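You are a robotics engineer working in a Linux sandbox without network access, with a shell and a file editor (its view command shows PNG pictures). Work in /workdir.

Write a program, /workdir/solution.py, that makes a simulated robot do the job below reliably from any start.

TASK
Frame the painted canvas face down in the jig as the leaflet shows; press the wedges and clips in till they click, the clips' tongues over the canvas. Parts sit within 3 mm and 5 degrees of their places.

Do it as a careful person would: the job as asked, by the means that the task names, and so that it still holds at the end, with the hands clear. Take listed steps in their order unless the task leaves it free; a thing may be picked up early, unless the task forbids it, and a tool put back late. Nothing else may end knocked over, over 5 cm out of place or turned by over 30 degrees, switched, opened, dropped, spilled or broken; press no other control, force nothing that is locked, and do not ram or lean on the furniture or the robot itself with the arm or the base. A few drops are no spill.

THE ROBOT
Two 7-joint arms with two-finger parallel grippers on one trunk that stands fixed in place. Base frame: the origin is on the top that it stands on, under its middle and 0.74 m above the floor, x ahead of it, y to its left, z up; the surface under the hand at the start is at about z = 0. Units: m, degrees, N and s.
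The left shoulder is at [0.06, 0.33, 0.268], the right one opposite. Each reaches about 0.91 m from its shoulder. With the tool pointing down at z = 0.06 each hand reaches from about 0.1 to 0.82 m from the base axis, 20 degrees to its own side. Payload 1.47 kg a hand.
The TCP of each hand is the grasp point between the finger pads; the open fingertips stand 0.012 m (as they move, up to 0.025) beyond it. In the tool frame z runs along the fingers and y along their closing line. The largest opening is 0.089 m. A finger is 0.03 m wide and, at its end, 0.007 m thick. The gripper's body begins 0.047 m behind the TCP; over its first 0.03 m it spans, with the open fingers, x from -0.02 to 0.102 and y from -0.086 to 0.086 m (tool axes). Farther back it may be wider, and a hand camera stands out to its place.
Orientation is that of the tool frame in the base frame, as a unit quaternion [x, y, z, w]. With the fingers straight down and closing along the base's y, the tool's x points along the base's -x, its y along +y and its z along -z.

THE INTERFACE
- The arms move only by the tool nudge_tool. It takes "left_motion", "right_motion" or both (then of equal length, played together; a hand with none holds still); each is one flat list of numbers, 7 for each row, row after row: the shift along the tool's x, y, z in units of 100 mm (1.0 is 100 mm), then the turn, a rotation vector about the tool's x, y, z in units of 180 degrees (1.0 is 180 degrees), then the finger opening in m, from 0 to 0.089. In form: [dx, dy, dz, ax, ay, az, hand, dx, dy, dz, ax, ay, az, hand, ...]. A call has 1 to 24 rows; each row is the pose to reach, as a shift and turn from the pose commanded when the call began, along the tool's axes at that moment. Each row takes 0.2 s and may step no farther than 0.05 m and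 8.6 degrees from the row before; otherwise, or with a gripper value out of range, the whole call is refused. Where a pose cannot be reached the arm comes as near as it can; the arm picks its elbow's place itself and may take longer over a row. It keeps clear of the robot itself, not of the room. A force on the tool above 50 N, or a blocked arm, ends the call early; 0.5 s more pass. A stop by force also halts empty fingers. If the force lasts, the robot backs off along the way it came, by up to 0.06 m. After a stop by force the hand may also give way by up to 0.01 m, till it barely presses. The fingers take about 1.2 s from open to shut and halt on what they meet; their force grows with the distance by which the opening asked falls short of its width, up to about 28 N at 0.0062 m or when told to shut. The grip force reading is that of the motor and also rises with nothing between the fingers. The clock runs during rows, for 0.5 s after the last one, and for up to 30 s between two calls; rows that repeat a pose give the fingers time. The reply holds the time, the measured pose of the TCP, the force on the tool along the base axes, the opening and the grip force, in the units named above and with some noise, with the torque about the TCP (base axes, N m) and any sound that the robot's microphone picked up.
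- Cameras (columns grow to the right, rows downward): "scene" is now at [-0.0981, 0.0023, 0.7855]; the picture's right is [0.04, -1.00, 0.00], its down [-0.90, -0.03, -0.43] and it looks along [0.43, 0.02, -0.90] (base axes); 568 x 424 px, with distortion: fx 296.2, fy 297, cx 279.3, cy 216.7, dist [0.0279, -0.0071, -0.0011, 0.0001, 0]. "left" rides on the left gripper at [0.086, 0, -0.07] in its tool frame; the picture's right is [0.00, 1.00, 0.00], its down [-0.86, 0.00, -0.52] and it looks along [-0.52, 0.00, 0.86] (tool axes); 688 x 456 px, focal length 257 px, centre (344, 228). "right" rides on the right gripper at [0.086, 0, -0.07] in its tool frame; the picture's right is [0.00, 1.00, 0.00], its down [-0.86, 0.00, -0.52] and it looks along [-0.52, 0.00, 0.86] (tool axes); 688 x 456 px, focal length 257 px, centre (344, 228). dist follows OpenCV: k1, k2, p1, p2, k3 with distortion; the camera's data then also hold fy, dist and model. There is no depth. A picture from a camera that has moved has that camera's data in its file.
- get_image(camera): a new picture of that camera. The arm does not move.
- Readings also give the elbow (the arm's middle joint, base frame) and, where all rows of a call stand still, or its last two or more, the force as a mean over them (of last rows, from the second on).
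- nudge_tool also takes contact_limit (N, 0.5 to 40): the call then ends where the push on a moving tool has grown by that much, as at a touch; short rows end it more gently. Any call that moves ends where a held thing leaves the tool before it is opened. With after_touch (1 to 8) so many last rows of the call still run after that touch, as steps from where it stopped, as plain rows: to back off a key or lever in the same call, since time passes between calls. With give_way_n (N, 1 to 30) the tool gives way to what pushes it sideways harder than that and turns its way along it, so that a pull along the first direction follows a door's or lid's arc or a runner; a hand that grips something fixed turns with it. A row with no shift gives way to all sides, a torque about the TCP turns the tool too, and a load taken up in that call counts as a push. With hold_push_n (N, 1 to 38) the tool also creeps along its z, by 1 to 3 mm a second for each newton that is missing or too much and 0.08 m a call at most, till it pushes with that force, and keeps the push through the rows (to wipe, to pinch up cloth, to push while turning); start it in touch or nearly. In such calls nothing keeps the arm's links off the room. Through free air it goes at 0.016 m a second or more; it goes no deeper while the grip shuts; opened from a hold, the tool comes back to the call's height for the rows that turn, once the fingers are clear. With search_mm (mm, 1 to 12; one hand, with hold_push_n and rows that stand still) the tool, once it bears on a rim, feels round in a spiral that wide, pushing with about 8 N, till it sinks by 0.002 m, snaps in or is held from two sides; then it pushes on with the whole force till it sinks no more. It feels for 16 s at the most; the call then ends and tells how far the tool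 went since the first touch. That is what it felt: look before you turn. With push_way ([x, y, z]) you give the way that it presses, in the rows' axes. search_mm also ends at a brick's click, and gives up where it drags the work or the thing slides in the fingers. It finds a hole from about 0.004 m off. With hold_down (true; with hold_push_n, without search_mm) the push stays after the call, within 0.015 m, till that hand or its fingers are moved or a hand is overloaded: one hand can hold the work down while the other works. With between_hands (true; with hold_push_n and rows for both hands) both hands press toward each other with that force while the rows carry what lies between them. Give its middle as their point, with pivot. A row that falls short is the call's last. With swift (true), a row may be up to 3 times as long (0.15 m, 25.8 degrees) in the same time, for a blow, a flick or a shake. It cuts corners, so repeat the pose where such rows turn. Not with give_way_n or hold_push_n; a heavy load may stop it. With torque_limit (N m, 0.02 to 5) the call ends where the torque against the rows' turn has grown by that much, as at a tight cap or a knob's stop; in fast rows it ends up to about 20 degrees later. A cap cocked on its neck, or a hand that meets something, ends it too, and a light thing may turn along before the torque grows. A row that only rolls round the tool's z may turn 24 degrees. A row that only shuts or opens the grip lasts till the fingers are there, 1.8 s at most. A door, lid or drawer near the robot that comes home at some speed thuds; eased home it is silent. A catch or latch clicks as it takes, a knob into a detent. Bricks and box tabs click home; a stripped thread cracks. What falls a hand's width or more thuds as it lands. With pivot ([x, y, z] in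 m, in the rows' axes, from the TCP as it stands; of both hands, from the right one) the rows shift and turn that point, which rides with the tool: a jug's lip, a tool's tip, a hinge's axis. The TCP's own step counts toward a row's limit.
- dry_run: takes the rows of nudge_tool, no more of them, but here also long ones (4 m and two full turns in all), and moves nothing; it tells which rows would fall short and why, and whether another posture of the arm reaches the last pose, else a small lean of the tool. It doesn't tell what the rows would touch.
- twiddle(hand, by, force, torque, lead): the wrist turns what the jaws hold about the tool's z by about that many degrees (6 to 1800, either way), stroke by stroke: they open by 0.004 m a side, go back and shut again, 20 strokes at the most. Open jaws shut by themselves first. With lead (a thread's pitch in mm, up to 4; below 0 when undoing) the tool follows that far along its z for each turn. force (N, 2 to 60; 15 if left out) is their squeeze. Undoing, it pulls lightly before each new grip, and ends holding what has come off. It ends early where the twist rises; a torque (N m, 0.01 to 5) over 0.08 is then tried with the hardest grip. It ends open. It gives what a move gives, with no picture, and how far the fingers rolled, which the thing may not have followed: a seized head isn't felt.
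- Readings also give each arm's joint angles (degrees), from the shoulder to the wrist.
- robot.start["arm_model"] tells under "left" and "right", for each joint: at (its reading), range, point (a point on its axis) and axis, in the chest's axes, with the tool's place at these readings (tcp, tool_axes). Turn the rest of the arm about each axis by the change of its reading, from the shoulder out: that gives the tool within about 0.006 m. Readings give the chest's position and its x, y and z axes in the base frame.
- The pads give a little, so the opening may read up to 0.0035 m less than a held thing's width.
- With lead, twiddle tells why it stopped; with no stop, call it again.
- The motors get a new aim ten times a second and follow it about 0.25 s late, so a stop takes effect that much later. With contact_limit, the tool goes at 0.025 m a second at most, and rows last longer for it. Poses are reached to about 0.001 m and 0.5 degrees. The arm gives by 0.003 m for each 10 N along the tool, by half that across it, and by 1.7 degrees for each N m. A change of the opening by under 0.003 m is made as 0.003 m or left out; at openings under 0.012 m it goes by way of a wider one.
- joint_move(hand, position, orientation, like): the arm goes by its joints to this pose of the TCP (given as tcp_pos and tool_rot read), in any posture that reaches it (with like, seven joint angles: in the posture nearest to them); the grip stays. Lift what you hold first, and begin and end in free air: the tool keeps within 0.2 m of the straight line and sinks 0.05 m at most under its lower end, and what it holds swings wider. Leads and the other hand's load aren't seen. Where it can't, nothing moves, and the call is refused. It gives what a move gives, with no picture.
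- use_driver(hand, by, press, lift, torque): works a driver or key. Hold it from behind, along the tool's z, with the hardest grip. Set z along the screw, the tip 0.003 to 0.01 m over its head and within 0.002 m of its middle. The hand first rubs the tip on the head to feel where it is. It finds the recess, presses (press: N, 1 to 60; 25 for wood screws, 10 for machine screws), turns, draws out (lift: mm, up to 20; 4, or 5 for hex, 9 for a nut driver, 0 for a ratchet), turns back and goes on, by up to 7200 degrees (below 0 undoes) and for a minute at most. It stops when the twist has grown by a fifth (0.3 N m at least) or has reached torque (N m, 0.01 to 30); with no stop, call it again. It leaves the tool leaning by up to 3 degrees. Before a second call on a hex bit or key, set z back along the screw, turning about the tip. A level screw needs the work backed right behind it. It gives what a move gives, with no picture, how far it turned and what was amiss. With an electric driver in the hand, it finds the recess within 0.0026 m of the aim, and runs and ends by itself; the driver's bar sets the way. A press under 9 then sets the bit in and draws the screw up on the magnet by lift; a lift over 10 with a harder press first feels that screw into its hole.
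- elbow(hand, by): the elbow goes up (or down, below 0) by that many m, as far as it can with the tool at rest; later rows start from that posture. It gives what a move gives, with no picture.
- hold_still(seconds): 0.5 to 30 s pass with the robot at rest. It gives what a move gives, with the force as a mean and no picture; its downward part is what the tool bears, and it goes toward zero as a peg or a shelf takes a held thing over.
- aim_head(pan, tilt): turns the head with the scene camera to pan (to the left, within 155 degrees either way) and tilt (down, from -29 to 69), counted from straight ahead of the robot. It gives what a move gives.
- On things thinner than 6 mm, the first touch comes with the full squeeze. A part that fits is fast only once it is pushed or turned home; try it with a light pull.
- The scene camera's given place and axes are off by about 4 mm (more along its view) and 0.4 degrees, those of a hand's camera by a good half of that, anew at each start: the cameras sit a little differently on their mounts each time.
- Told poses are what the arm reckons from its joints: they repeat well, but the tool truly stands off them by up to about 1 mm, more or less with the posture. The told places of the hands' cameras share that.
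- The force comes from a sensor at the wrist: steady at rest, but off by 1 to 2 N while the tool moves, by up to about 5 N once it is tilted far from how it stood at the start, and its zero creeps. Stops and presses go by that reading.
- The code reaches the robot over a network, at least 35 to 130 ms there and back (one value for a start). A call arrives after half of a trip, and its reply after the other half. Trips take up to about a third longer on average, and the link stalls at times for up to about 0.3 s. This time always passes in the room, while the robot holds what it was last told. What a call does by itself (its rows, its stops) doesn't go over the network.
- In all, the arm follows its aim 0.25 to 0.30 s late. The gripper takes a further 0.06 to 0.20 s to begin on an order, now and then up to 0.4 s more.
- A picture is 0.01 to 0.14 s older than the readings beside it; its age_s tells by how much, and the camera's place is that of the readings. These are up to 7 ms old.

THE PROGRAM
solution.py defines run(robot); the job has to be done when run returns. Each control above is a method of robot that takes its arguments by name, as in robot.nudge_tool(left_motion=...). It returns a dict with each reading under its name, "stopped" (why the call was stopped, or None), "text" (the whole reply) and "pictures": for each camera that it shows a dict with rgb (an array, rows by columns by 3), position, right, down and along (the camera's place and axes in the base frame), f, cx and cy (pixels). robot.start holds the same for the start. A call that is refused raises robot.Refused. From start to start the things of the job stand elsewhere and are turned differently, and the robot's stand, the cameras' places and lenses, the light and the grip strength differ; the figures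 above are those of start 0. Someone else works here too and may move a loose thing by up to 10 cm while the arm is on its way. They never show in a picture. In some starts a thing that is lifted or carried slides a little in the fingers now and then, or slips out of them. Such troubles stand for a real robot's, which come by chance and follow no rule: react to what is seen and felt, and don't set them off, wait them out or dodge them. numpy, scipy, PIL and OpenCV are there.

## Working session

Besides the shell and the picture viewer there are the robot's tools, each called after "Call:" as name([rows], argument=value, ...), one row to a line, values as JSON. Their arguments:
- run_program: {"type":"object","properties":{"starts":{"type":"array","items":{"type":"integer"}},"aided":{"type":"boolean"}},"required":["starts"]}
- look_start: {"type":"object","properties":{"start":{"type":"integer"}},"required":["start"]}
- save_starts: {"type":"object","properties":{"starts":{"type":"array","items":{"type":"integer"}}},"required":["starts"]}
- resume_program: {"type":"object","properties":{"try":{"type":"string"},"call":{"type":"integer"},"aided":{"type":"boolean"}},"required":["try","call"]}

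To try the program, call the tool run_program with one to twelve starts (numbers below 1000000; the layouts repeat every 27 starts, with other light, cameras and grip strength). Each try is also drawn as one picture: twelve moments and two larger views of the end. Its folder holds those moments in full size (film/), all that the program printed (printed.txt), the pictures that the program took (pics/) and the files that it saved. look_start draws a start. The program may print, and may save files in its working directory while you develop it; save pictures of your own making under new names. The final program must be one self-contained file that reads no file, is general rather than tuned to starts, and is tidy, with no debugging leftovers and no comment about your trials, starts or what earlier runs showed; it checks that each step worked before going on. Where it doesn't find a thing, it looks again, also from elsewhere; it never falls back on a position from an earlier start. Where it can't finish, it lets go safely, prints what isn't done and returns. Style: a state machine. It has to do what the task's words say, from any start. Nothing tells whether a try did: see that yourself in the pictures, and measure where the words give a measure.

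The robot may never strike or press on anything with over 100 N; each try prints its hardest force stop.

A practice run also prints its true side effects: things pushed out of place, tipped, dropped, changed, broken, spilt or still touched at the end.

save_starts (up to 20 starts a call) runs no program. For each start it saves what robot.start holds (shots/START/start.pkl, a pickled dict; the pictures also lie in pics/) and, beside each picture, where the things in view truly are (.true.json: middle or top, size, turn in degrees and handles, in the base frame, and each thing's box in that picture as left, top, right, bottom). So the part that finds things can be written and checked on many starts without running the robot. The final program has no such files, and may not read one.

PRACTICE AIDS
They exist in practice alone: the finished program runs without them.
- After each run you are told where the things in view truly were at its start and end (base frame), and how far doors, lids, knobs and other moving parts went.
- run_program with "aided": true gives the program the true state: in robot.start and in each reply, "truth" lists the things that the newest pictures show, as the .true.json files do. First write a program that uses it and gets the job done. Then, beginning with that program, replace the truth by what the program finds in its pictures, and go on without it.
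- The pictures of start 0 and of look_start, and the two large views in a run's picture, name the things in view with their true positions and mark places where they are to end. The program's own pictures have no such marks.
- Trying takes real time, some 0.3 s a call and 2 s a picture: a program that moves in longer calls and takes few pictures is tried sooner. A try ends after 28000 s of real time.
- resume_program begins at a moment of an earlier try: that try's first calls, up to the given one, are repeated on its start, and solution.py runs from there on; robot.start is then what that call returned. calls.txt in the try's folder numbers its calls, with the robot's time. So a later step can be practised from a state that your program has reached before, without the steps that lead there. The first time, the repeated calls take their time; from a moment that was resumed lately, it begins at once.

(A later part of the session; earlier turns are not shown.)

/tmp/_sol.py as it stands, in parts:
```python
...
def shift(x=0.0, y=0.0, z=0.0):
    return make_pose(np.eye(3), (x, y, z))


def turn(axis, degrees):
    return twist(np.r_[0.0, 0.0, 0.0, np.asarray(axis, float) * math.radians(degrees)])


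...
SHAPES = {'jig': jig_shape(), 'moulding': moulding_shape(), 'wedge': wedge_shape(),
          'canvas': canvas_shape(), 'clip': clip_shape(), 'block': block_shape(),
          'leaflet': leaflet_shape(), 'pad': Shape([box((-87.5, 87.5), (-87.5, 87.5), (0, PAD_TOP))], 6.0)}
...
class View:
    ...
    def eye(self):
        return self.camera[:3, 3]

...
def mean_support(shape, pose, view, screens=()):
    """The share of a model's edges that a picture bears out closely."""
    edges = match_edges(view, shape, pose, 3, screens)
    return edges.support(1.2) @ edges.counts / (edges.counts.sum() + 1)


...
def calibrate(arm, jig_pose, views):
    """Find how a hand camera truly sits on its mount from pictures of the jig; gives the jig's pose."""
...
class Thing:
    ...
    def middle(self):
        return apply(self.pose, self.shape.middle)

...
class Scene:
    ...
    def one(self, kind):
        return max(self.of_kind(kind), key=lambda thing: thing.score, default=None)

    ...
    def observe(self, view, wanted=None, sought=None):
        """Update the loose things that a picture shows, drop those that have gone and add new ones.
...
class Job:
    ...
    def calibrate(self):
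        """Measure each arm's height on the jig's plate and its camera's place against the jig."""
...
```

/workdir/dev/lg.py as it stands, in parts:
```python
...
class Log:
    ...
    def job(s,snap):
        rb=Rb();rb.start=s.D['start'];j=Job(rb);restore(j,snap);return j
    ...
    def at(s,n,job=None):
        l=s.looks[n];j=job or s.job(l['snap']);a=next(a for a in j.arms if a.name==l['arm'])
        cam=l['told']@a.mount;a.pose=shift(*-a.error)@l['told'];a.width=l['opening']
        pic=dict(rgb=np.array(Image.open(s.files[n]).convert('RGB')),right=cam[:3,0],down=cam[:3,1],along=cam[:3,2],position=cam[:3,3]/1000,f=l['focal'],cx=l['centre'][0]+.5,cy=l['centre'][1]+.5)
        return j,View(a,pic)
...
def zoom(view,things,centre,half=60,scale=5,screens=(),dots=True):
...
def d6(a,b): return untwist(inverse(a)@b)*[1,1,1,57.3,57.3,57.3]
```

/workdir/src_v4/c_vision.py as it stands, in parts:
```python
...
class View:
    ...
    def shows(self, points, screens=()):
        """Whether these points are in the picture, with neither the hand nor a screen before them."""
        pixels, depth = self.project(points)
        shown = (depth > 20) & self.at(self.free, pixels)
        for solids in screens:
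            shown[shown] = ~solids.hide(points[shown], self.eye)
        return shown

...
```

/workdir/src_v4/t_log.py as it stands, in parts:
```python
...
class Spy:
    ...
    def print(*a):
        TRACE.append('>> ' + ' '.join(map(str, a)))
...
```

View /workdir/runs/031_start0/film.png

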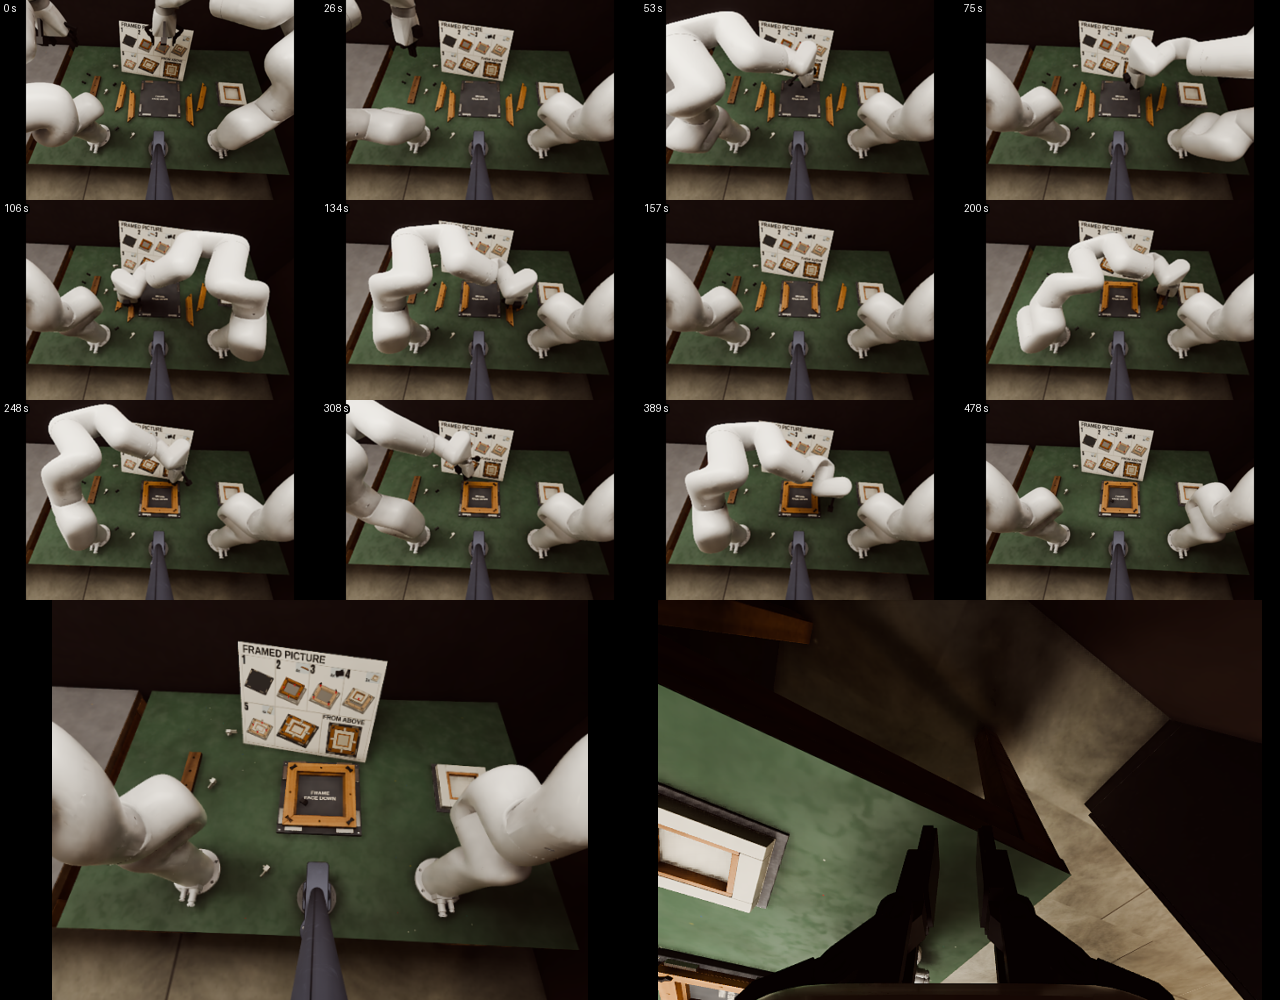

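```bash
cd /workdir/dev; grep -n -A32 "approach @221" ../runs/031_start0/trace.txt | cut -c1-200; cat > t45.py <<'E'
from lg import *
L=Log('031_start0');ims=[]
ns=[n for n in L.looks if n>226][:6]
for n in ns:
    j,v=L.at(n);ims.append(zoom(v,j.scene.things,(285,20,20),half=100,scale=2.1,dots=False));print(n,v.eye.round(),[ (t.kind,t.middle.round()) for t in j.scene.lost+j.leads][:1])
cv2.imwrite('../pics/a.png',np.vstack([np.hstack(ims[:3]),np.hstack(ims[3:])]))
E
python3 t45.py
```

```text
338:== approach @221 cpu47 wedge [ 321. -180.    8.]->('wedge', 2) right w12 cost0.9
339-222 t398 nudge r  p[ 299.9 -619.7  330. ] F[0.1 0.  0.1] w20.5  
340-223 t400 joint l  p[406.  310.3 234.2] F[0.6 0.8 0.1] w23.6  
341-224 t402 joint l  p[299.6 620.1 330.6] F[ 0.3  1.3 -0.1] w23.6  
342-225 t404 joint r  p[ 320.5 -179.8   81.8] F[0.  0.3 0.2] w20.5  
343-226 look right
344-== grasp @226 cpu47
345-227 t406 nudge r  p[ 321.7 -179.7   66.8] F[0.2 0.2 0.4] w20.5  
346-228 t409 nudge r cont=3.0 p[ 322.1 -179.4   33.3] F[0.3 0.2 0.3] w20.5  
347-229 t410 nudge r  p[ 322.  -179.4   33.3] F[0.1 0.1 0.5] w12.1  
348-== carry @229 cpu47
349-230 t411 nudge r  p[ 321.7 -179.9   63.6] F[ 0.2  0.2 -0.2] w12.1  
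350-231 t413 joint r  p[227.   75.9 100.7] F[-1.2  0.6  0.1] w0.0 stopped (right hand): the held thing left the tool; the commanded pose is now the measured one 
351->> Trouble: the wedge is not in the fingers
352-== recover @231 cpu47
353-232 t414 nudge r  p[229.5  75.1 100.9] F[0.2 0.1 0.1] w20.8  
354-233 look right
355-== choose @233 cpu48
356-== search @233 cpu48
357-== choose @233 cpu48
358-== search @233 cpu48
359-== choose @233 cpu48
360-== search @233 cpu48
361-== choose @233 cpu48
362-== search @233 cpu48
363-234 t417 joint r  p[ 325.9 -379.8  122.8] F[0.2 0.3 0.3] w20.8  
364-235 t419 joint r  p[ 124.1 -722.6  145.4] F[0.3 0.2 0.3] w20.8  
365-236 look right
366-== choose @236 cpu48
367-== search @236 cpu48
368-237 t421 joint r  p[ 325.9 -721.5  146.1] F[0.4 0.  0.4] w20.8  
369-238 look right
370-== choose @238 cpu48
233 [295. 132. 169.] [('wedge', array([227.,  76.,  75.]))]
236 [ 200. -680.  214.] []
238 [ 402. -679.  215.] []
240 [ 599. -681.  215.] []
242 [ 600. -441.  215.] []
244 [ 401. -440.  214.] []
```

View /workdir/pics/a.png

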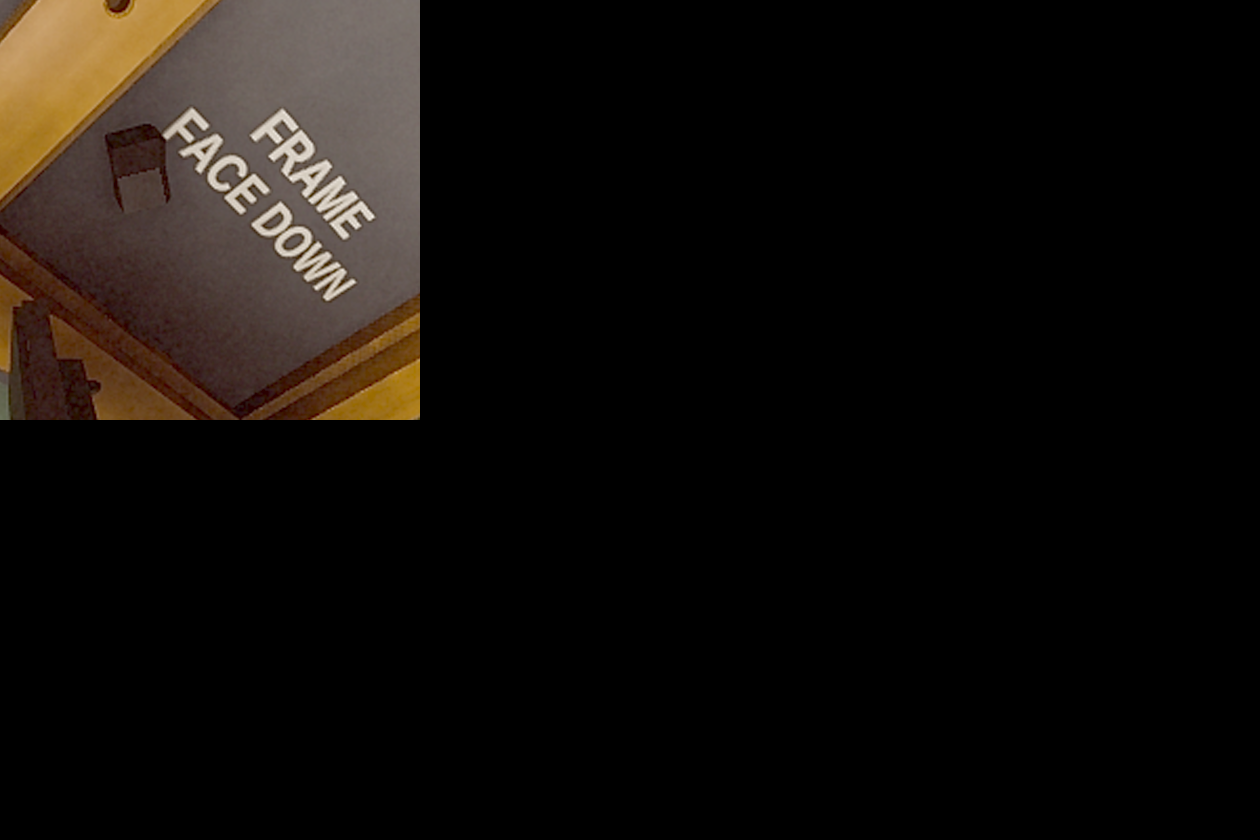

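```bash
cd /workdir/dev; cat ../src/c_vision.py; cat > t46.py <<'E'
from lg import *
L=Log('031_start0')
for n in L.looks:
    if n<233: continue
    j,v=L.at(n)
    if not v.shows(np.array([[290,30,20.]]),())[0]: continue
    t=time.time();k=len(j.scene.things);j.scene.observe(v,sought='wedge');print(n,v.eye.round(),[(t.kind,t.middle.round(),t.pose[2,:3].round(1),round(t.score,2),t.perched) for t in j.scene.things if t.kind=='wedge' and t.loose],round(time.time()-t,1))
E
python3 t46.py
```

```text
# ------------------------------------------------------------------ pictures and edge fitting

BODY_ROW = 408      # the gripper's body fills the picture from about this row down
MAT_COLOUR = np.array([0.82, 1.0, 0.71])


def camera_pose(picture):
    axes = np.c_[picture['right'], picture['down'], picture['along']]
    return make_pose(Rotation.from_matrix(axes).as_matrix(), 1000 * np.asarray(picture['position']))


def ramp(values, low, high):
    return np.clip((values - low) / (high - low), 0, 1)


def white_balance(rgb):
    """The gains that take a camera's colour cast out, judged by the lighter half of the green mat."""
    pixels = cv2.blur(rgb.astype(np.float32), (5, 5))[::4, ::4].reshape(-1, 3) + 1
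    red, green, blue = pixels.T
    mat = pixels[(green > 1.12 * np.sqrt(red * blue)) & (green > 0.93 * red) & (green > 25)]
    if len(mat) < 0.03 * len(pixels):
        return np.ones(3, np.float32)
    colour = np.median(mat[mat[:, 1] >= np.median(mat[:, 1])], axis=0)
    return (MAT_COLOUR * colour[1] / colour).astype(np.float32)


def colour_shares(rgb):
    """For each pixel, how much it looks like the green mat, like wood, white or dark, and how it stands out."""
    red, green, blue = np.moveaxis(cv2.GaussianBlur(rgb, (0, 0), 0.6), 2, 0)
    light = (red + green + blue) / 3
    mat = ramp((green - (red + blue) / 2) / (light + 10), 0.06, 0.15) * ramp(green / (red + 1), 0.75, 0.85)
    mat_light = np.median(light[mat > 0.9]) if (mat > 0.9).mean() > 0.03 else 65.0
    wood = (1 - mat) * ramp((red - blue) / (red + blue + 20), 0.15, 0.23) * ramp(light / mat_light, 0.6, 0.9)
    white = (1 - mat - wood) * ramp(light / min(mat_light, 100), 1.4, 1.9)
    usual = cv2.medianBlur(cv2.resize(light, None, fx=0.2, fy=0.2).clip(0, 255).astype(np.uint8), 21)
    relative = light / (cv2.resize(usual, light.shape[::-1]) + 1.0)
    return {'mat': mat, 'wood': wood, 'white': white, 'dark': 1 - mat - wood - white,
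            'lighter': np.maximum(white, ramp(relative, 0.9, 1.15)), 'darker': (1 - white) * ramp(relative, 1.45, 1.1)}


def sample_image(image, pixels):
    """Bilinear samples of an image at a two-dimensional array of (column, row) pairs."""
    return cv2.remap(image, pixels.astype(np.float32), None, cv2.INTER_LINEAR,
                     borderMode=cv2.BORDER_REPLICATE)


class View:
    """One picture of a hand camera, with the place from which it was taken."""

    def __init__(self, arm, picture):
        self.arm, self.opening = arm, arm.width
        self.told = make_pose(camera_pose(picture)[:3, :3] @ arm.mount[:3, :3].T, arm.pose[:3, 3] + arm.error)
        self.focal, self.centre = picture['f'], np.array([picture['cx'], picture['cy']]) - 0.5
        self.rgb = picture['rgb']
        self.size = self.rgb.shape[:2]
        self.soft = cv2.GaussianBlur(np.sqrt(self.rgb.astype(np.float32) + 4), (0, 0), 0.6)
        self.grain = float(np.median(np.linalg.norm(np.diff(self.soft[:BODY_ROW:3], axis=1), axis=2)))
        self.colours = colour_shares(self.rgb * arm.gains)
        self.slopes = self._slopes()
        self.mat, self.plain = self._plain_regions()
        self.mask_hand()

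    @property
    def tool(self):
        return shift(*-self.arm.error) @ self.told

    @property
    def camera(self):
        return self.tool @ self.arm.mount @ self.arm.correction

    @property
    def eye(self):
        return self.camera[:3, 3]

    def _slopes(self):
        """The change of colour along the rows and along the columns, in units of its usual size."""
        blurred = cv2.GaussianBlur(self.soft, (0, 0), 0.8)
        slopes = np.array([cv2.Sobel(blurred, -1, 1, 0), cv2.Sobel(blurred, -1, 0, 1)])
        return slopes / (np.median(np.sqrt((slopes[:, :BODY_ROW:2, ::2] ** 2).sum(axis=(0, 3)))) + 0.07)

    def _plain_regions(self):
        """Which pixels show the mat, also in shadow, and which lie on any wide surface without edges."""
        calm = ((self.slopes ** 2).sum(axis=(0, 3)) < 2.2 ** 2).astype(np.uint8)
        labels = cv2.connectedComponents(cv2.erode(calm, np.ones((3, 3), np.uint8)), connectivity=4)[1]
        rays = (np.indices(self.size)[::-1].reshape(2, -1).T - self.centre) / self.focal
        depths = (self.eye[2] - 15) / np.maximum(-rays @ self.camera[2, :2] - self.camera[2, 2], 0.2)
        wide = np.bincount(labels.ravel(), (depths / self.focal) ** 2) > 900
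        green = np.bincount(labels.ravel(), self.colours['mat'].ravel() - 0.4) > 0
        grown = [cv2.dilate((chosen[labels] & (labels > 0)).astype(np.uint8), np.ones((5, 5), np.uint8))
                 for chosen in (green, wide)]
        return [np.maximum(region, self.colours['mat']) for region in grown]

    def mask_hand(self):
        """Mark the pixels that show neither the hand nor the picture's border."""
        hand = self.silhouette(finger_corners(self.opening), self.tool, self.arm.slack)
        hand[BODY_ROW:], hand[:3], hand[:, :3], hand[:, -3:] = True, True, True, True
        self.free = ~hand

    def project(self, points):
        """The pixels of these points and their depths."""
        local = apply(inverse(self.camera), points)
        return self.centre + self.focal * local[..., :2] / np.maximum(local[..., 2:], 5.0), local[..., 2]

    def ground(self, pixel, height):
        """The point at this height that a pixel shows."""
        ray = self.camera[:3, :3] @ np.r_[(np.asarray(pixel) - self.centre) / self.focal, 1.0]
        return self.eye + ray * (height - self.eye[2]) / min(ray[2], -0.05)

    def at(self, image, pixels):
        """The nearest values of a picture-sized array."""
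        column, row = np.moveaxis(np.rint(pixels).astype(int), -1, 0)
        return image[row.clip(0, self.size[0] - 1), column.clip(0, self.size[1] - 1)]

    def shows(self, points, screens=()):
        """Whether these points are in the picture, with neither the hand nor a screen before them."""
        pixels, depth = self.project(points)
        shown = (depth > 20) & self.at(self.free, pixels)
        for solids in screens:
            shown[shown] = ~solids.hide(points[shown], self.eye)
        return shown

    def silhouette(self, corner_sets, pose, grow=0):
        """The pixels that these solids cover, widened by grow pixels."""
        mask = np.zeros(self.size, np.uint8)
        for corners in corner_sets:
            pixels, depth = self.project(apply(pose, corners))
            if depth.max() > 20:
                outline = cv2.convexHull(np.rint(pixels * 16).astype(np.int32))
                cv2.fillConvexPoly(mask, outline, 1, shift=4)
        return cv2.dilate(mask, np.ones((2 * grow + 1,) * 2, np.uint8)) > 0

    def find_edges(self, pixels, normals, reach):
        """The offset along each normal to the most likely edge within reach, and that edge's weight."""
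        offsets = np.arange(-reach - 1, reach + 1.01, 0.5)
        across = pixels[:, None] + offsets[:, None] * normals[:, None]
        along = normals[:, None, ::-1] * (-1.5, 1.5)
        profile = sum(sample_image(self.soft, across + k * along) for k in (-1, 0, 1)) / 3
        slope = np.linalg.norm(profile[:, 2:] - profile[:, :-2], axis=2)
        offsets, middle = offsets[2:-2], slope[:, 1:-1]
        peaks = (middle >= slope[:, :-2]) & (middle > slope[:, 2:])
        liking = peaks * np.sqrt(np.maximum(middle - self.grain, 0)) * np.exp(-(offsets / reach) ** 2)
        best, rows = liking.argmax(axis=1), np.arange(len(pixels))
        before, peak, after = (slope[rows, best + k] for k in range(3))
        fine = np.clip((before - after) / np.minimum(before - 2 * peak + after, -1e-6), -1, 1)
        weight = np.clip((peak - 1.5 * self.grain - 0.05) / 0.7, 0, 1) * (liking.max(axis=1) > 0)
        return offsets[best] + 0.25 * fine, weight


@dataclass
class Edges:
    """Model edge points matched in one picture; gains are pixels across the edge for each mm."""
    points: np.ndarray
    gains: np.ndarray
    offsets: np.ndarray
    strengths: np.ndarray   # how clear an edge was found
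    lengths: np.ndarray     # how little each bit of edge is foreshortened
    outline: np.ndarray     # whether each lies where the surface turns away from the camera

    @property
    def weights(self):
        return self.strengths * self.lengths

    @property
    def counts(self):
        """How much each point has to say on whether the model is there."""
        return self.lengths * np.where(self.outline, 1.0, 0.3)

    def support(self, tolerance):
        return np.minimum(4 * self.strengths, 1) * np.exp(-(self.offsets / tolerance) ** 2)

    def jacobian(self, frame):
        """How the edges move in the picture when the model shifts and turns in this frame."""
        moments = np.cross(self.points - frame[:3, 3], self.gains)
        return np.c_[self.gains @ frame[:3, :3], moments @ frame[:3, :3]]


def match_edges(view, shape, pose, reach, screens=()):
    camera = view.camera
    seen, outline = shape.edges_seen(apply(inverse(pose), camera[:3, 3]))
    used = view.shows(apply(pose, shape.points[seen]), screens)
    points, tangents = apply(pose, shape.points[seen[used]]), shape.tangents[seen[used]] @ pose[:3, :3].T
    if not len(points):
        return Edges(points, points, *np.zeros((4, 0)))
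    pixels, depth = view.project(points)
    along = view.project(points + 0.1 * tangents)[0] - pixels
    normals = unit(along)[:, ::-1] * (-1, 1)
    gains = np.c_[normals * view.focal, -(normals * (pixels - view.centre)).sum(axis=1)] / depth[:, None]
    lengths = np.minimum(np.linalg.norm(along, axis=1) * depth / (0.1 * view.focal), 1)
    return Edges(points, gains @ camera[:3, :3].T, *view.find_edges(pixels, normals, reach), lengths, outline[used])


def robust_step(jacobian, offsets, weights, spread, moved, scale):
    """A least-squares step that ignores stray edges and keeps to a prior with the given spread."""
    prior, step = (0.7 / spread) ** 2, np.zeros(len(spread))
    for widening in (3, 1.5, 1, 1):
        trust = weights / (1 + ((offsets - jacobian @ step) / (widening * scale)) ** 2) ** 2
        step = np.linalg.solve(jacobian.T @ (jacobian * trust[:, None]) + np.diag(prior),
                               jacobian.T @ (trust * offsets) - prior * moved)
    return step


def spread_of(shifts, turns):
    return np.maximum(np.r_[shifts, np.radians(turns)], 1e-6)


LYING = spread_of((10, 10, 0), (0, 0, 15))
FLOATING = spread_of((10, 10, 6), (0, 0, 15))
TUMBLED = spread_of((10, 10, 5), (10, 10, 15))
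SETTLED = spread_of((0.5, 0.5, 0), (0, 0, 0.4))
STEADY = spread_of((1, 0.1, 0.1), (0.1, 0.1, 0.1))
SLID = spread_of((4, 0.1, 1.5), (0.1, 0.3, 0.1))
SWUNG = spread_of((4, 0, 1.5), (0, 5, 0))


def edge_step(found, jacobians, spread, moved, reach):
    return robust_step(np.concatenate(jacobians), np.concatenate([edges.offsets for edges in found]),
                       np.concatenate([edges.weights for edges in found]), spread, moved, reach / 3)


def fit_pose(shape, pose, views, spread=LYING, reaches=(5, 4, 3, 2, 2), screens=(), axes=np.eye(3)):
    """Move a model onto its edges in the pictures; spread is its freedom along and about the axes."""
    moved = np.zeros(6)
    for reach in reaches:
        frame = make_pose(axes, apply(pose, shape.middle))
        found = [match_edges(view, shape, pose, reach, screens) for view in views]
        step = edge_step(found, [edges.jacobian(frame) for edges in found], spread, moved, reach)
        pose, moved = frame @ twist(step) @ inverse(frame) @ pose, moved + step
    return pose


def edge_support(shape, pose, view, screens=()):
    """The share of a model's edges that a picture bears out, for the worst of three directions."""
    edges = match_edges(view, shape, pose, 3, screens)
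    support, bearing = edges.support(1.5), (unit(edges.gains) @ pose[:3, :3]) ** 2 * edges.counts[:, None]
    slack = 0.01 * bearing.sum() + 1e-6
    return ((support @ bearing + slack * support.sum() / max(len(support), 1)) / (bearing.sum(axis=0) + slack)).min()


def mean_support(shape, pose, view, screens=()):
    """The share of a model's edges that a picture bears out closely."""
    edges = match_edges(view, shape, pose, 3, screens)
    return edges.support(1.2) @ edges.counts / (edges.counts.sum() + 1)


def fit_held(shape, held, view):
    """The pose of a part in the tool frame; it counts as slid or turned only on clear evidence."""
    tool, small = view.tool, shape.radius < 50
    best = fit_pose(shape, tool @ held, [view], STEADY if small else SWUNG, axes=tool[:3, :3])
    support = mean_support(shape, best, view)
    pitches = (0, -8, 8, -16, 16) if small else (0, -5, 5, -10, 10)
    for across, along, pitch in itertools.product((0, -5, 5), (0, 5), pitches) if support < 0.75 else ():
        slid = tool @ shift(across, 0, along + 18) @ turn(Y, pitch) @ shift(z=-18) @ held
        pose = fit_pose(shape, slid, [view], SLID if small else SWUNG, (8, 6, 4, 3, 2, 2), axes=tool[:3, :3])
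        rival = mean_support(shape, pose, view) - 0.1 - 0.1 * small * (pitch != 0)
        if rival > support:
            best, support = pose, rival
    if small:       # a picture hardly tells how far away a small part is
        ray, expected = (apply(pose, shape.middle) - view.eye for pose in (best, tool @ held))
        best = shift(*unit(ray) * np.linalg.norm(expected) - ray) @ best
    return inverse(tool) @ best, support


def has_shifted(shape, pose, view):
    """Whether a large part between the open fingers lies elsewhere along them than it should."""
    along = unit(np.cross(view.tool[:3, 1], Z))
    poses = [fit_pose(shape, shift(*way * along) @ pose, [view], reaches=(8, 6, 4, 3, 2))
             for way in range(-96, 97, 12)]
    best = max(poses, key=lambda each: mean_support(shape, each, view) - 0.05 * (apart(each, pose)[0] > 5))
    return apart(best, pose)[0] > 5


def calibrate(arm, jig_pose, views):
    """Find how a hand camera truly sits on its mount from pictures of the jig; gives the jig's pose."""
    spread = np.r_[LYING, spread_of((3, 3, 4), (0.4, 0.4, 0.4))]
    moved = np.zeros(12)
    for reach in (10, 8, 6, 4, 3, 2, 2):
        frame = shift(*jig_pose[:3, 3])
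        found = [match_edges(view, SHAPES['jig'], jig_pose, reach) for view in views]
        jacobians = [np.c_[edges.jacobian(frame), -edges.jacobian(view.camera)] for edges, view in zip(found, views)]
        step = edge_step(found, jacobians, spread, moved, reach)
        jig_pose, moved = frame @ twist(step[:6]) @ inverse(frame) @ jig_pose, moved + step
        arm.correction = arm.correction @ twist(step[6:])
    return jig_pose


233 [295. 132. 169.] [('wedge', array([209., 117.,  22.]), array([-0.1,  1. , -0.1]), np.float64(0.66), True)] 0.5
253 [ 611. -241.  214.] [('wedge', array([ 329., -112.,   22.]), array([ 0. , -0.1,  1. ]), np.float64(0.56), True)] 1.1
262 [397. 201. 215.] [] 1.2
```

```bash
cd /workdir/dev; grep -E "^>> (held|gap|sits|Trouble)|^== approach" ../runs/031_start23/trace.txt | cut -c1-150 | awk 'NR<=26'; grep -E "^>> (held|gap|sits) canvas" ../runs/031_start23/trace.txt | cut -c1-150;  cat t37.py
```

```text
== approach @50 cpu18 moulding [318.  76.   9.]->('moulding', 2) left w30 cost0.0
>> held moulding [ 0.2  -0.    2.36 -0.   -0.06  0.  ] 0.52 err [0.   0.   0.34]
>> gap moulding ('moulding', 2) 0 2.4 0.0 [-0.7 -2.   0.8]
>> held moulding [-0.02 -0.   -1.19 -0.    0.58  0.  ] 0.39 err [-1.74  0.94  0.07]
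>> gap moulding ('moulding', 2) 1 1.3 0.0 [ 0.3 -1.   3.8]
>> sits moulding [-0.06  0.1   0.   -0.    0.   -0.08] 0.3 0.59 1.0
== approach @76 cpu21 moulding [ 316. -278.    9.]->('moulding', 0) left w30 cost0.1
>> held moulding [ 0.5   0.   -1.16  0.   -0.85  0.  ] 0.45 err [-1.54 -0.3  -0.03]
>> gap moulding ('moulding', 0) 0 5.6 0.0 [-0.4 -0.1  0.8]
>> held moulding [-0.15  0.    0.41  0.   -0.92  0.  ] 0.44 err [-0.03 -1.55 -0.51]
>> gap moulding ('moulding', 0) 1 5.1 0.0 [-0.6  0.4 -0.2]
>> gap moulding ('moulding', 0) 2 3.2 0.0 [-0.6  0.1 -0.1]
>> gap moulding ('moulding', 0) 3 2.9 0.0 [-0.7  0.4  0.6]
>> gap moulding ('moulding', 0) 4 -0.3 0.0 [ 0.4 -0.3  1.5]
>> sits moulding [-0.03  0.48 -0.    0.    0.   -0.03] 0.5 0.59 1.0
== approach @114 cpu24 moulding [324. 177.   9.]->('moulding', 1) right w30 cost0.2
>> held moulding [-0.18  0.   -0.08  0.   -0.24 -0.  ] 0.82 err [0.19 0.16 0.24]
>> gap moulding ('moulding', 1) 0 5.8 0.0 [-0.1 -1.3  0.9]
>> held moulding [ 0.05  0.   -0.02  0.   -0.18 -0.  ] 0.85 err [1.61 1.8  0.95]
>> gap moulding ('moulding', 1) 1 4.8 0.0 [-0.5 -0.7  0.2]
>> gap moulding ('moulding', 1) 2 5.1 0.0 [ 0.1 -1.2 -0.5]
>> gap moulding ('moulding', 1) 3 2.8 0.0 [-0.4 -1.  -0.1]
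>> gap moulding ('moulding', 1) 4 5.2 0.0 [-0.7 -0.5 -0.4]
>> held moulding [ 0.27  0.    0.08 -0.   -1.25  0.  ] 0.87 err [1.53 1.81 0.99]
>> gap moulding ('moulding', 1) 5 -0.7 0.0 [-0.5 -0.8 -0.2]
>> sits moulding [-0.02 -0.11  0.   -0.    0.    0.61] 1.3 0.81 1.0
>> held canvas [-0.31 -0.   -0.34 -0.   -0.13 -0.  ] 0.8 err [-0.65  0.25 -0.28]
>> gap canvas ('canvas', 0) 0 9.2 0.0 [-0.2 -0.4  0.7]
>> held canvas [ 0.02 -0.    0.05 -0.   -0.06  0.  ] 0.8 err [-0.27 -1.16 -0.2 ]
>> gap canvas ('canvas', 0) 1 9.3 0.0 [ 0.3 -1.4 -0.1]
>> gap canvas ('canvas', 0) 2 9.4 0.0 [ 0.  -0.6  0.5]
>> gap canvas ('canvas', 0) 3 9.5 0.0 [-0.2 -1.6  0.6]
>> gap canvas ('canvas', 0) 4 9.5 0.0 [ 0.  -0.7  0.9]
>> held canvas [-0.02 -0.   -0.09 -0.    0.    0.  ] 0.81 err [-0.18 -1.04 -0.16]
>> gap canvas ('canvas', 0) 5 9.4 0.0 [-0.1 -0.9  0.9]
>> gap canvas ('canvas', 0) 6 9.3 0.0 [ 0.1 -1.1  0.7]
>> gap canvas ('canvas', 0) 7 9.7 0.0 [ 0.3 -0.7  0.1]
>> gap canvas ('canvas', 0) 8 9.4 0.0 [-0.2 -1.2  0.6]
>> held canvas [-0.01 -0.   -0.04 -0.    0.01 -0.  ] 0.81 err [-0.26 -0.87 -0.2 ]
>> gap canvas ('canvas', 0) 9 9.2 0.0 [ 0.3 -0.9 -0.6]
>> gap canvas ('canvas', 0) 10 9.5 0.0 [ 0.  -1.3  1.3]
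>> gap canvas ('canvas', 0) 11 9.1 0.0 [ 0.2 -0.8  0.5]
>> held canvas [-0.06 -0.   -0.07 -0.    0.04 -0.  ] 0.73 err [-0.45 -1.12 -0.16]
>> held canvas [-0.51  0.   -0.37  0.   -0.09  0.  ] 0.74 err [-0.45 -1.12 -0.16]
>> gap canvas ('canvas', 0) 0 -0.6 0.0 [ 1.1 -1.5  0.9]
>> sits canvas [-0.63  0.97  0.    0.   -0.   -0.03] 1.2 0.63 0.91
>> sits canvas [-0.17 -1.14 -0.    0.   -0.    0.14] 1.4 0.76 0.93
from lg import *
import multiprocessing as mp
np.set_printoptions(precision=1,suppress=True,linewidth=190)
FREE=spread_of((3,1.5,0),(0,0,1))
def one(r):
    L=Log(r);out=r[4:]
    for n,l in L.looks.items():
        if l['state'] not in('check','sight'): continue
        k=L.after(n);m=l['snap']['move']
        if not m or not m['seat'] or (m['seat'][0],l['state']) not in(('moulding','check'),('wedge','sight')): continue
        j,v=L.at(n,k);sc=k.scene;v.mask_hand();s=[]
        for q in range(4):
            t=sc.seated(('moulding',q))
            if not t: s.append('  - ');continue
            p=fit_pose(t.shape,t.pose,[v],FREE,(5,4,3,2,2),sc.screens(t))
            s.append('%4.1f'%d6(sc.seat_pose(t.seat),p)[0])
        out+=' |%s%d %s'%(m['seat'][0][0],m['seat'][1],' '.join(s))
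        if out.count('|')%5==4: out+='\n      '
    return out
if __name__=='__main__':
    for o in mp.Pool(2).imap(one,sys.argv[1:]): print(o)
```

```bash
cd /workdir/dev; cat > t47.py <<'E'
from lg import *
for r in sys.argv[1:]:
    L=Log(r);j=L.job([s for s in L.D['states'] if s[1]=='choose'][0][2])
    print(r,[d6(np.eye(4),a.correction).round(2) for a in j.arms],[a.error.round(1) for a in j.arms],d6(np.eye(4),j.scene.one('jig').pose)[[0,1,5]].round(1))
    print('   ',[(n,l['arm'][0],l['state'][:3]) for n,l in L.looks.items() if l['state'] in('survey','calibrate')])
E
python3 t47.py 027_start23 031_start23 027_start4 031_start4 027_start19 031_start19 027_start15 031_start15; sed -n 1,75p ../runs/031_start23/trace.txt | cut -c1-150 | grep -v look | head -50
```

```text
027_start23 [array([ 1.45,  1.42,  3.39, -0.04,  0.09,  0.21]), array([-2.7 , -3.51,  4.65,  0.02, -0.4 , -0.17])] [array([0.1, 0.4, 0.2]), array([0. , 0. , 0.3])] [ 304.8 -100.2    0.1]
    [(6, 'r', 'sur'), (8, 'r', 'sur'), (10, 'r', 'sur'), (14, 'l', 'sur'), (16, 'l', 'sur'), (18, 'l', 'sur'), (25, 'l', 'cal'), (27, 'l', 'cal'), (29, 'l', 'cal'), (31, 'l', 'cal'), (40, 'r', 'cal'), (42, 'r', 'cal'), (44, 'r', 'cal'), (46, 'r', 'cal')]
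031_start23 [array([ 1.31,  1.69,  3.32, -0.06,  0.1 ,  0.14]), array([-4.06, -3.33,  2.91, -0.02, -0.08,  1.  ])] [array([0.2, 0.2, 0.2]), array([0. , 0. , 0.3])] [304.8 -99.9  -0.7]
    [(6, 'r', 'sur'), (8, 'r', 'sur'), (10, 'r', 'sur'), (14, 'l', 'sur'), (16, 'l', 'sur'), (18, 'l', 'sur'), (25, 'l', 'cal'), (27, 'l', 'cal'), (29, 'l', 'cal'), (31, 'l', 'cal'), (40, 'r', 'cal'), (42, 'r', 'cal'), (44, 'r', 'cal'), (46, 'r', 'cal')]
027_start4 [array([-1.49, -1.55, -0.24,  0.19, -0.14,  0.22]), array([ 2.26, -1.12,  3.65,  0.22,  0.28, -0.24])] [array([ 0.7, -0. ,  0.2]), array([0. , 0. , 0.1])] [ 304.5 -100.5    0.2]
    [(7, 'r', 'sur'), (9, 'r', 'sur'), (11, 'r', 'sur'), (15, 'l', 'sur'), (17, 'l', 'sur'), (19, 'l', 'sur'), (26, 'l', 'cal'), (28, 'l', 'cal'), (30, 'l', 'cal'), (32, 'l', 'cal'), (41, 'r', 'cal'), (43, 'r', 'cal'), (45, 'r', 'cal'), (47, 'r', 'cal')]
031_start4 [array([-1.25, -1.48, -0.18,  0.2 , -0.14,  0.13]), array([ 2.24, -0.72,  3.66,  0.33,  0.26, -0.14])] [array([0.5, 0.3, 0.2]), array([0. , 0. , 0.1])] [ 304.6 -100.7    0.2]
    [(7, 'r', 'sur'), (9, 'r', 'sur'), (11, 'r', 'sur'), (15, 'l', 'sur'), (17, 'l', 'sur'), (19, 'l', 'sur'), (26, 'l', 'cal'), (28, 'l', 'cal'), (30, 'l', 'cal'), (32, 'l', 'cal'), (41, 'r', 'cal'), (43, 'r', 'cal'), (45, 'r', 'cal'), (47, 'r', 'cal')]
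027_start19 [array([ 0.27, -1.58,  1.32, -0.07,  0.08,  0.05]), array([ 1.59, -2.66,  0.56, -0.07,  0.13, -0.23])] [array([-0.1, -1.5, -0.2]), array([ 0. ,  0. , -0.3])] [255.  -49.2   0. ]
    [(7, 'r', 'sur'), (9, 'r', 'sur'), (11, 'r', 'sur'), (15, 'l', 'sur'), (17, 'l', 'sur'), (19, 'l', 'sur'), (26, 'l', 'cal'), (28, 'l', 'cal'), (30, 'l', 'cal'), (32, 'l', 'cal'), (42, 'r', 'cal'), (44, 'r', 'cal'), (46, 'r', 'cal'), (48, 'r', 'cal')]
031_start19 [array([ 0.38, -1.75,  1.53, -0.03,  0.05, -0.01]), array([ 1.9 , -3.58,  0.58, -0.19,  0.06, -0.2 ])] [array([ 0.1, -1.5, -0.3]), array([ 0. ,  0. , -0.4])] [254.9 -49.4  -0. ]
    [(7, 'r', 'sur'), (9, 'r', 'sur'), (11, 'r', 'sur'), (15, 'l', 'sur'), (17, 'l', 'sur'), (19, 'l', 'sur'), (26, 'l', 'cal'), (28, 'l', 'cal'), (30, 'l', 'cal'), (32, 'l', 'cal'), (42, 'r', 'cal'), (44, 'r', 'cal'), (46, 'r', 'cal'), (48, 'r', 'cal')]
027_start15 [array([-1.39,  0.45, -3.47, -0.04, -0.13,  0.11]), array([-1.54,  0.14,  0.73, -0.16,  0.15,  0.11])] [array([-0.1, -0.1,  0.1]), array([0. , 0. , 0.4])] [ 305.3 -200.1    0.2]
    [(7, 'r', 'sur'), (9, 'r', 'sur'), (11, 'r', 'sur'), (15, 'l', 'sur'), (17, 'l', 'sur'), (19, 'l', 'sur'), (26, 'l', 'cal'), (28, 'l', 'cal'), (31, 'l', 'cal'), (33, 'l', 'cal'), (42, 'r', 'cal'), (44, 'r', 'cal'), (46, 'r', 'cal'), (48, 'r', 'cal')]
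031_start15 [array([-1.31,  0.36, -3.77, -0.08, -0.17,  0.1 ]), array([-1.01, -0.19,  0.8 , -0.18,  0.05,  0.22])] [array([0.1, 0. , 0.3]), array([0. , 0. , 0.3])] [ 305.2 -200.1   90. ]
    [(7, 'r', 'sur'), (9, 'r', 'sur'), (11, 'r', 'sur'), (15, 'l', 'sur'), (17, 'l', 'sur'), (19, 'l', 'sur'), (26, 'l', 'cal'), (28, 'l', 'cal'), (30, 'l', 'cal'), (32, 'l', 'cal'), (41, 'r', 'cal'), (43, 'r', 'cal'), (45, 'r', 'cal'), (47, 'r', 'cal')]
== survey @0 cpu0
1 t1 nudge r  p[ 436.4 -153.7  334.9] F[-0.3  0.  -0.6] w88.7  
2 t4 nudge r  p[ 436.4 -153.7  334.8] F[-0.3  0.1 -0.4] w0.0  
3 t6 nudge l  p[353.7 167.7 331.3] F[0. 0. 0.] w0.0  
4 t9 joint l  p[299.9 619.9 330.2] F[-0.1  0.   0.1] w0.0  
5 t16 joint r  p[329.8  97.6 315.4] F[0.6 0.  0.5] w0.0  
7 t18 joint r  p[ 330.  -152.9  314.8] F[1.3 0.  0.8] w0.0  
9 t20 joint r  p[ 330.4 -402.5  315.3] F[ 1.3 -0.2  0.3] w0.0  
11 t23 joint r  p[ 299.6 -620.6  329.6] F[ 0.2 -0.4 -0.3] w0.0  
12 t26 joint l  p[359.8 305.1 322. ] F[-0.2  0.7  0.4] w0.0  
13 t28 joint l  p[329.8 -96.5 314.2] F[0.4 0.1 0.3] w0.0  
15 t30 joint l  p[330.2 154.5 314.1] F[0.1 0.2 0.5] w0.0  
17 t32 joint l  p[329.5 404.  313.3] F[0.2 0.3 0.4] w0.0  
== calibrate @18 cpu1
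19 t34 nudge l  p[329.7 404.1 314. ] F[0.  0.3 0.3] w0.0  
20 t36 joint l  p[ 267.8 -101.5   57. ] F[-0.3  0.   0.1] w0.0  
21 t37 nudge l cont=3.0 p[ 267.4 -101.9   41.1] F[ 0.  -0.1  0.1] w0.0  
22 t39 nudge l cont=2.5 p[ 267.4 -101.3   36.6] F[-0.1 -0.2  0.6] w0.0 TOUCH 
23 t41 nudge l  p[ 267.5 -101.8   76.8] F[-0.4  0.1 -0.1] w0.0  
24 t42 joint l  p[307.4 -31.5 172.8] F[0.1 0.1 0.1] w0.0  
26 t45 joint l  p[ 247.1 -125.8  106.4] F[-0.2  0.1  0.2] w0.0  
28 t52 joint l  p[ 314.6 -172.1  153.1] F[-0.1  0.1  0.1] w0.0  
30 t54 joint l  p[337.3 -74.4  97.1] F[-0.2 -0.2 -0.1] w0.0  
32 t56 nudge r  p[ 300.1 -620.1  329.9] F[ 0.2  0.  -0.3] w0.0  
33 t58 joint l  p[362.1 307.8 213.5] F[-0.4  0.   0.2] w0.0  
34 t60 joint l  p[300.4 619.9 330.6] F[-0.8 -0.1  0. ] w0.0  
35 t63 joint r  p[ 304.3 -139.7   57.1] F[ 0.2  0.1 -0.1] w0.0  
36 t65 nudge r cont=3.0 p[ 304.9 -139.8   41.4] F[0.2 0.1 0. ] w0.0  
37 t67 nudge r cont=2.5 p[ 304.7 -139.8   36.5] F[ 0.   0.  -0.1] w0.0 TOUCH 
38 t68 nudge r  p[ 304.7 -139.9   76.1] F[ 0.  -0.6  0. ] w0.0  
39 t69 joint r  p[304.2 -30.7 174. ] F[ 0.5 -0.5 -0.3] w0.0  
41 t72 joint r  p[269.2 -99.9 107.9] F[ 0.3 -0.3 -0.2] w0.0  
43 t79 joint r  p[ 304.9 -162.8  155.9] F[ 0.3 -0.2 -0.4] w0.0  
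45 t81 joint r  p[307.  -99.9  98.4] F[ 0.2  0.  -0.1] w0.0  
== choose @46 cpu14
== search @46 cpu14
47 t96 joint r  p[ 63.2  77.8 200.3] F[ 0.3  0.  -0.1] w0.0  
== choose @48 cpu15
== search @48 cpu15
49 t100 joint r  p[456.3 157.9 145.5] F[ 0.  -0.1 -0.4] w0.0  
== choose @50 cpu17
== approach @50 cpu18 moulding [318.  76.   9.]->('moulding', 2) left w30 cost0.0
51 t105 nudge l  p[299.7 620.4 330.3] F[-0.3 -0.2  0.3] w38.7  
52 t108 joint r  p[ 427.7 -326.5  238.1] F[ 0.6 -0.2 -0.2] w0.0  
53 t110 joint r  p[ 299.6 -619.8  330.1] F[ 0.   0.1 -0.3] w0.0  
54 t112 joint l  p[302.7 350.7 205.9] F[-0.3 -0.2  0.2] w38.7  
55 t114 joint l  p[317.8  79.   81.2] F[-0.4 -0.3  0.2] w38.7  
== grasp @56 cpu19
57 t116 nudge l  p[317.7  78.3  66.7] F[-0.5 -0.2  0.3] w38.7  
58 t118 nudge l cont=3.0 p[318.1  78.6  33.4] F[-0.4 -0.1  0.4] w38.7  
```

```bash
cd /workdir/dev; cat > cb.py <<'E'
from lg import *
def load(r):
    L=Log(r);j=L.job([s for s in L.D['states'] if s[1]=='calibrate'][0][2]);k=L.job([s for s in L.D['states'] if s[1]=='choose'][0][2])
    jig=j.scene.one('jig');jig.pose=shift(z=-jig.pose[2,3])@jig.pose
    for a,b in zip(j.arms,k.arms): a.error=b.error*(0,0,1)
    vs=[L.at(n,j)[1] for n,l in L.looks.items() if l['state'] in('survey','calibrate')]
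    return j,vs,jig.pose,k
if __name__=='__main__':
  for r in sys.argv[1:]:
    j,vs,P,k=load(r);print(r,d6(np.eye(4),P)[[0,1,5]])
    a=j.arms[1];mine=[v for v in vs if v.arm is a]
    for dx,dy,dr in ((0,0,0),(0,0,1),(0,0,-1),(3,0,0),(-3,0,0),(0,3,0),(0,-3,0)):
        a.correction=np.eye(4);Q=calibrate(a,shift(dx,dy)@P@turn(Z,dr),mine)
        print(d6(np.eye(4),a.correction),d6(np.eye(4),Q)[[0,1,5]],np.array([mean_support(SHAPES['jig'],Q,v) for v in mine]))
E
python3 cb.py 031_start23 027_start23
```

```text
031_start23 [ 307.5  -101.54    0.2 ]
[-4.06 -3.33  2.91 -0.02 -0.08  1.  ] [304.76 -99.89  -0.71] [0.71 0.45 0.   0.51 0.48 0.48 0.45]
[-4.04 -3.25  2.93 -0.01 -0.08  0.99] [304.76 -99.88  -0.7 ] [0.71 0.46 0.   0.51 0.48 0.48 0.45]
[-2.44 -3.18  4.62  0.06 -0.42 -0.2 ] [ 304.81 -100.04    0.11] [0.73 0.68 0.   0.82 0.8  0.8  0.82]
[-2.43 -3.22  4.6   0.05 -0.42 -0.21] [ 304.82 -100.04    0.11] [0.73 0.68 0.   0.82 0.8  0.8  0.82]
[-4.04 -3.32  2.9  -0.02 -0.08  1.  ] [304.76 -99.89  -0.72] [0.71 0.46 0.   0.51 0.48 0.48 0.45]
[-4.07 -3.27  2.95 -0.01 -0.08  1.01] [304.73 -99.87  -0.73] [0.71 0.45 0.   0.5  0.49 0.48 0.45]
[-4.04 -3.18  2.96  0.   -0.08  0.99] [304.73 -99.87  -0.7 ] [0.71 0.44 0.   0.51 0.49 0.47 0.45]
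027_start23 [ 307.72 -101.39    0.2 ]
[-2.7  -3.51  4.65  0.02 -0.4  -0.17] [ 304.84 -100.25    0.11] [0.67 0.67 0.   0.79 0.84 0.81 0.89]
[-2.7  -3.51  4.65  0.02 -0.4  -0.17] [ 304.84 -100.25    0.11] [0.67 0.67 0.   0.79 0.84 0.81 0.89]
[-2.7  -3.5   4.65  0.02 -0.4  -0.17] [ 304.84 -100.25    0.11] [0.67 0.66 0.   0.8  0.84 0.81 0.89]
[-2.7  -3.49  4.65  0.02 -0.4  -0.17] [ 304.84 -100.25    0.1 ] [0.67 0.67 0.   0.79 0.84 0.81 0.89]
[-2.7  -3.5   4.65  0.02 -0.4  -0.17] [ 304.84 -100.25    0.11] [0.67 0.66 0.   0.8  0.84 0.81 0.89]
[-2.7  -3.51  4.65  0.02 -0.4  -0.17] [ 304.84 -100.25    0.11] [0.67 0.67 0.   0.79 0.84 0.81 0.89]
[-2.7  -3.5   4.65  0.02 -0.4  -0.17] [ 304.84 -100.25    0.11] [0.67 0.66 0.   0.79 0.84 0.81 0.89]
```

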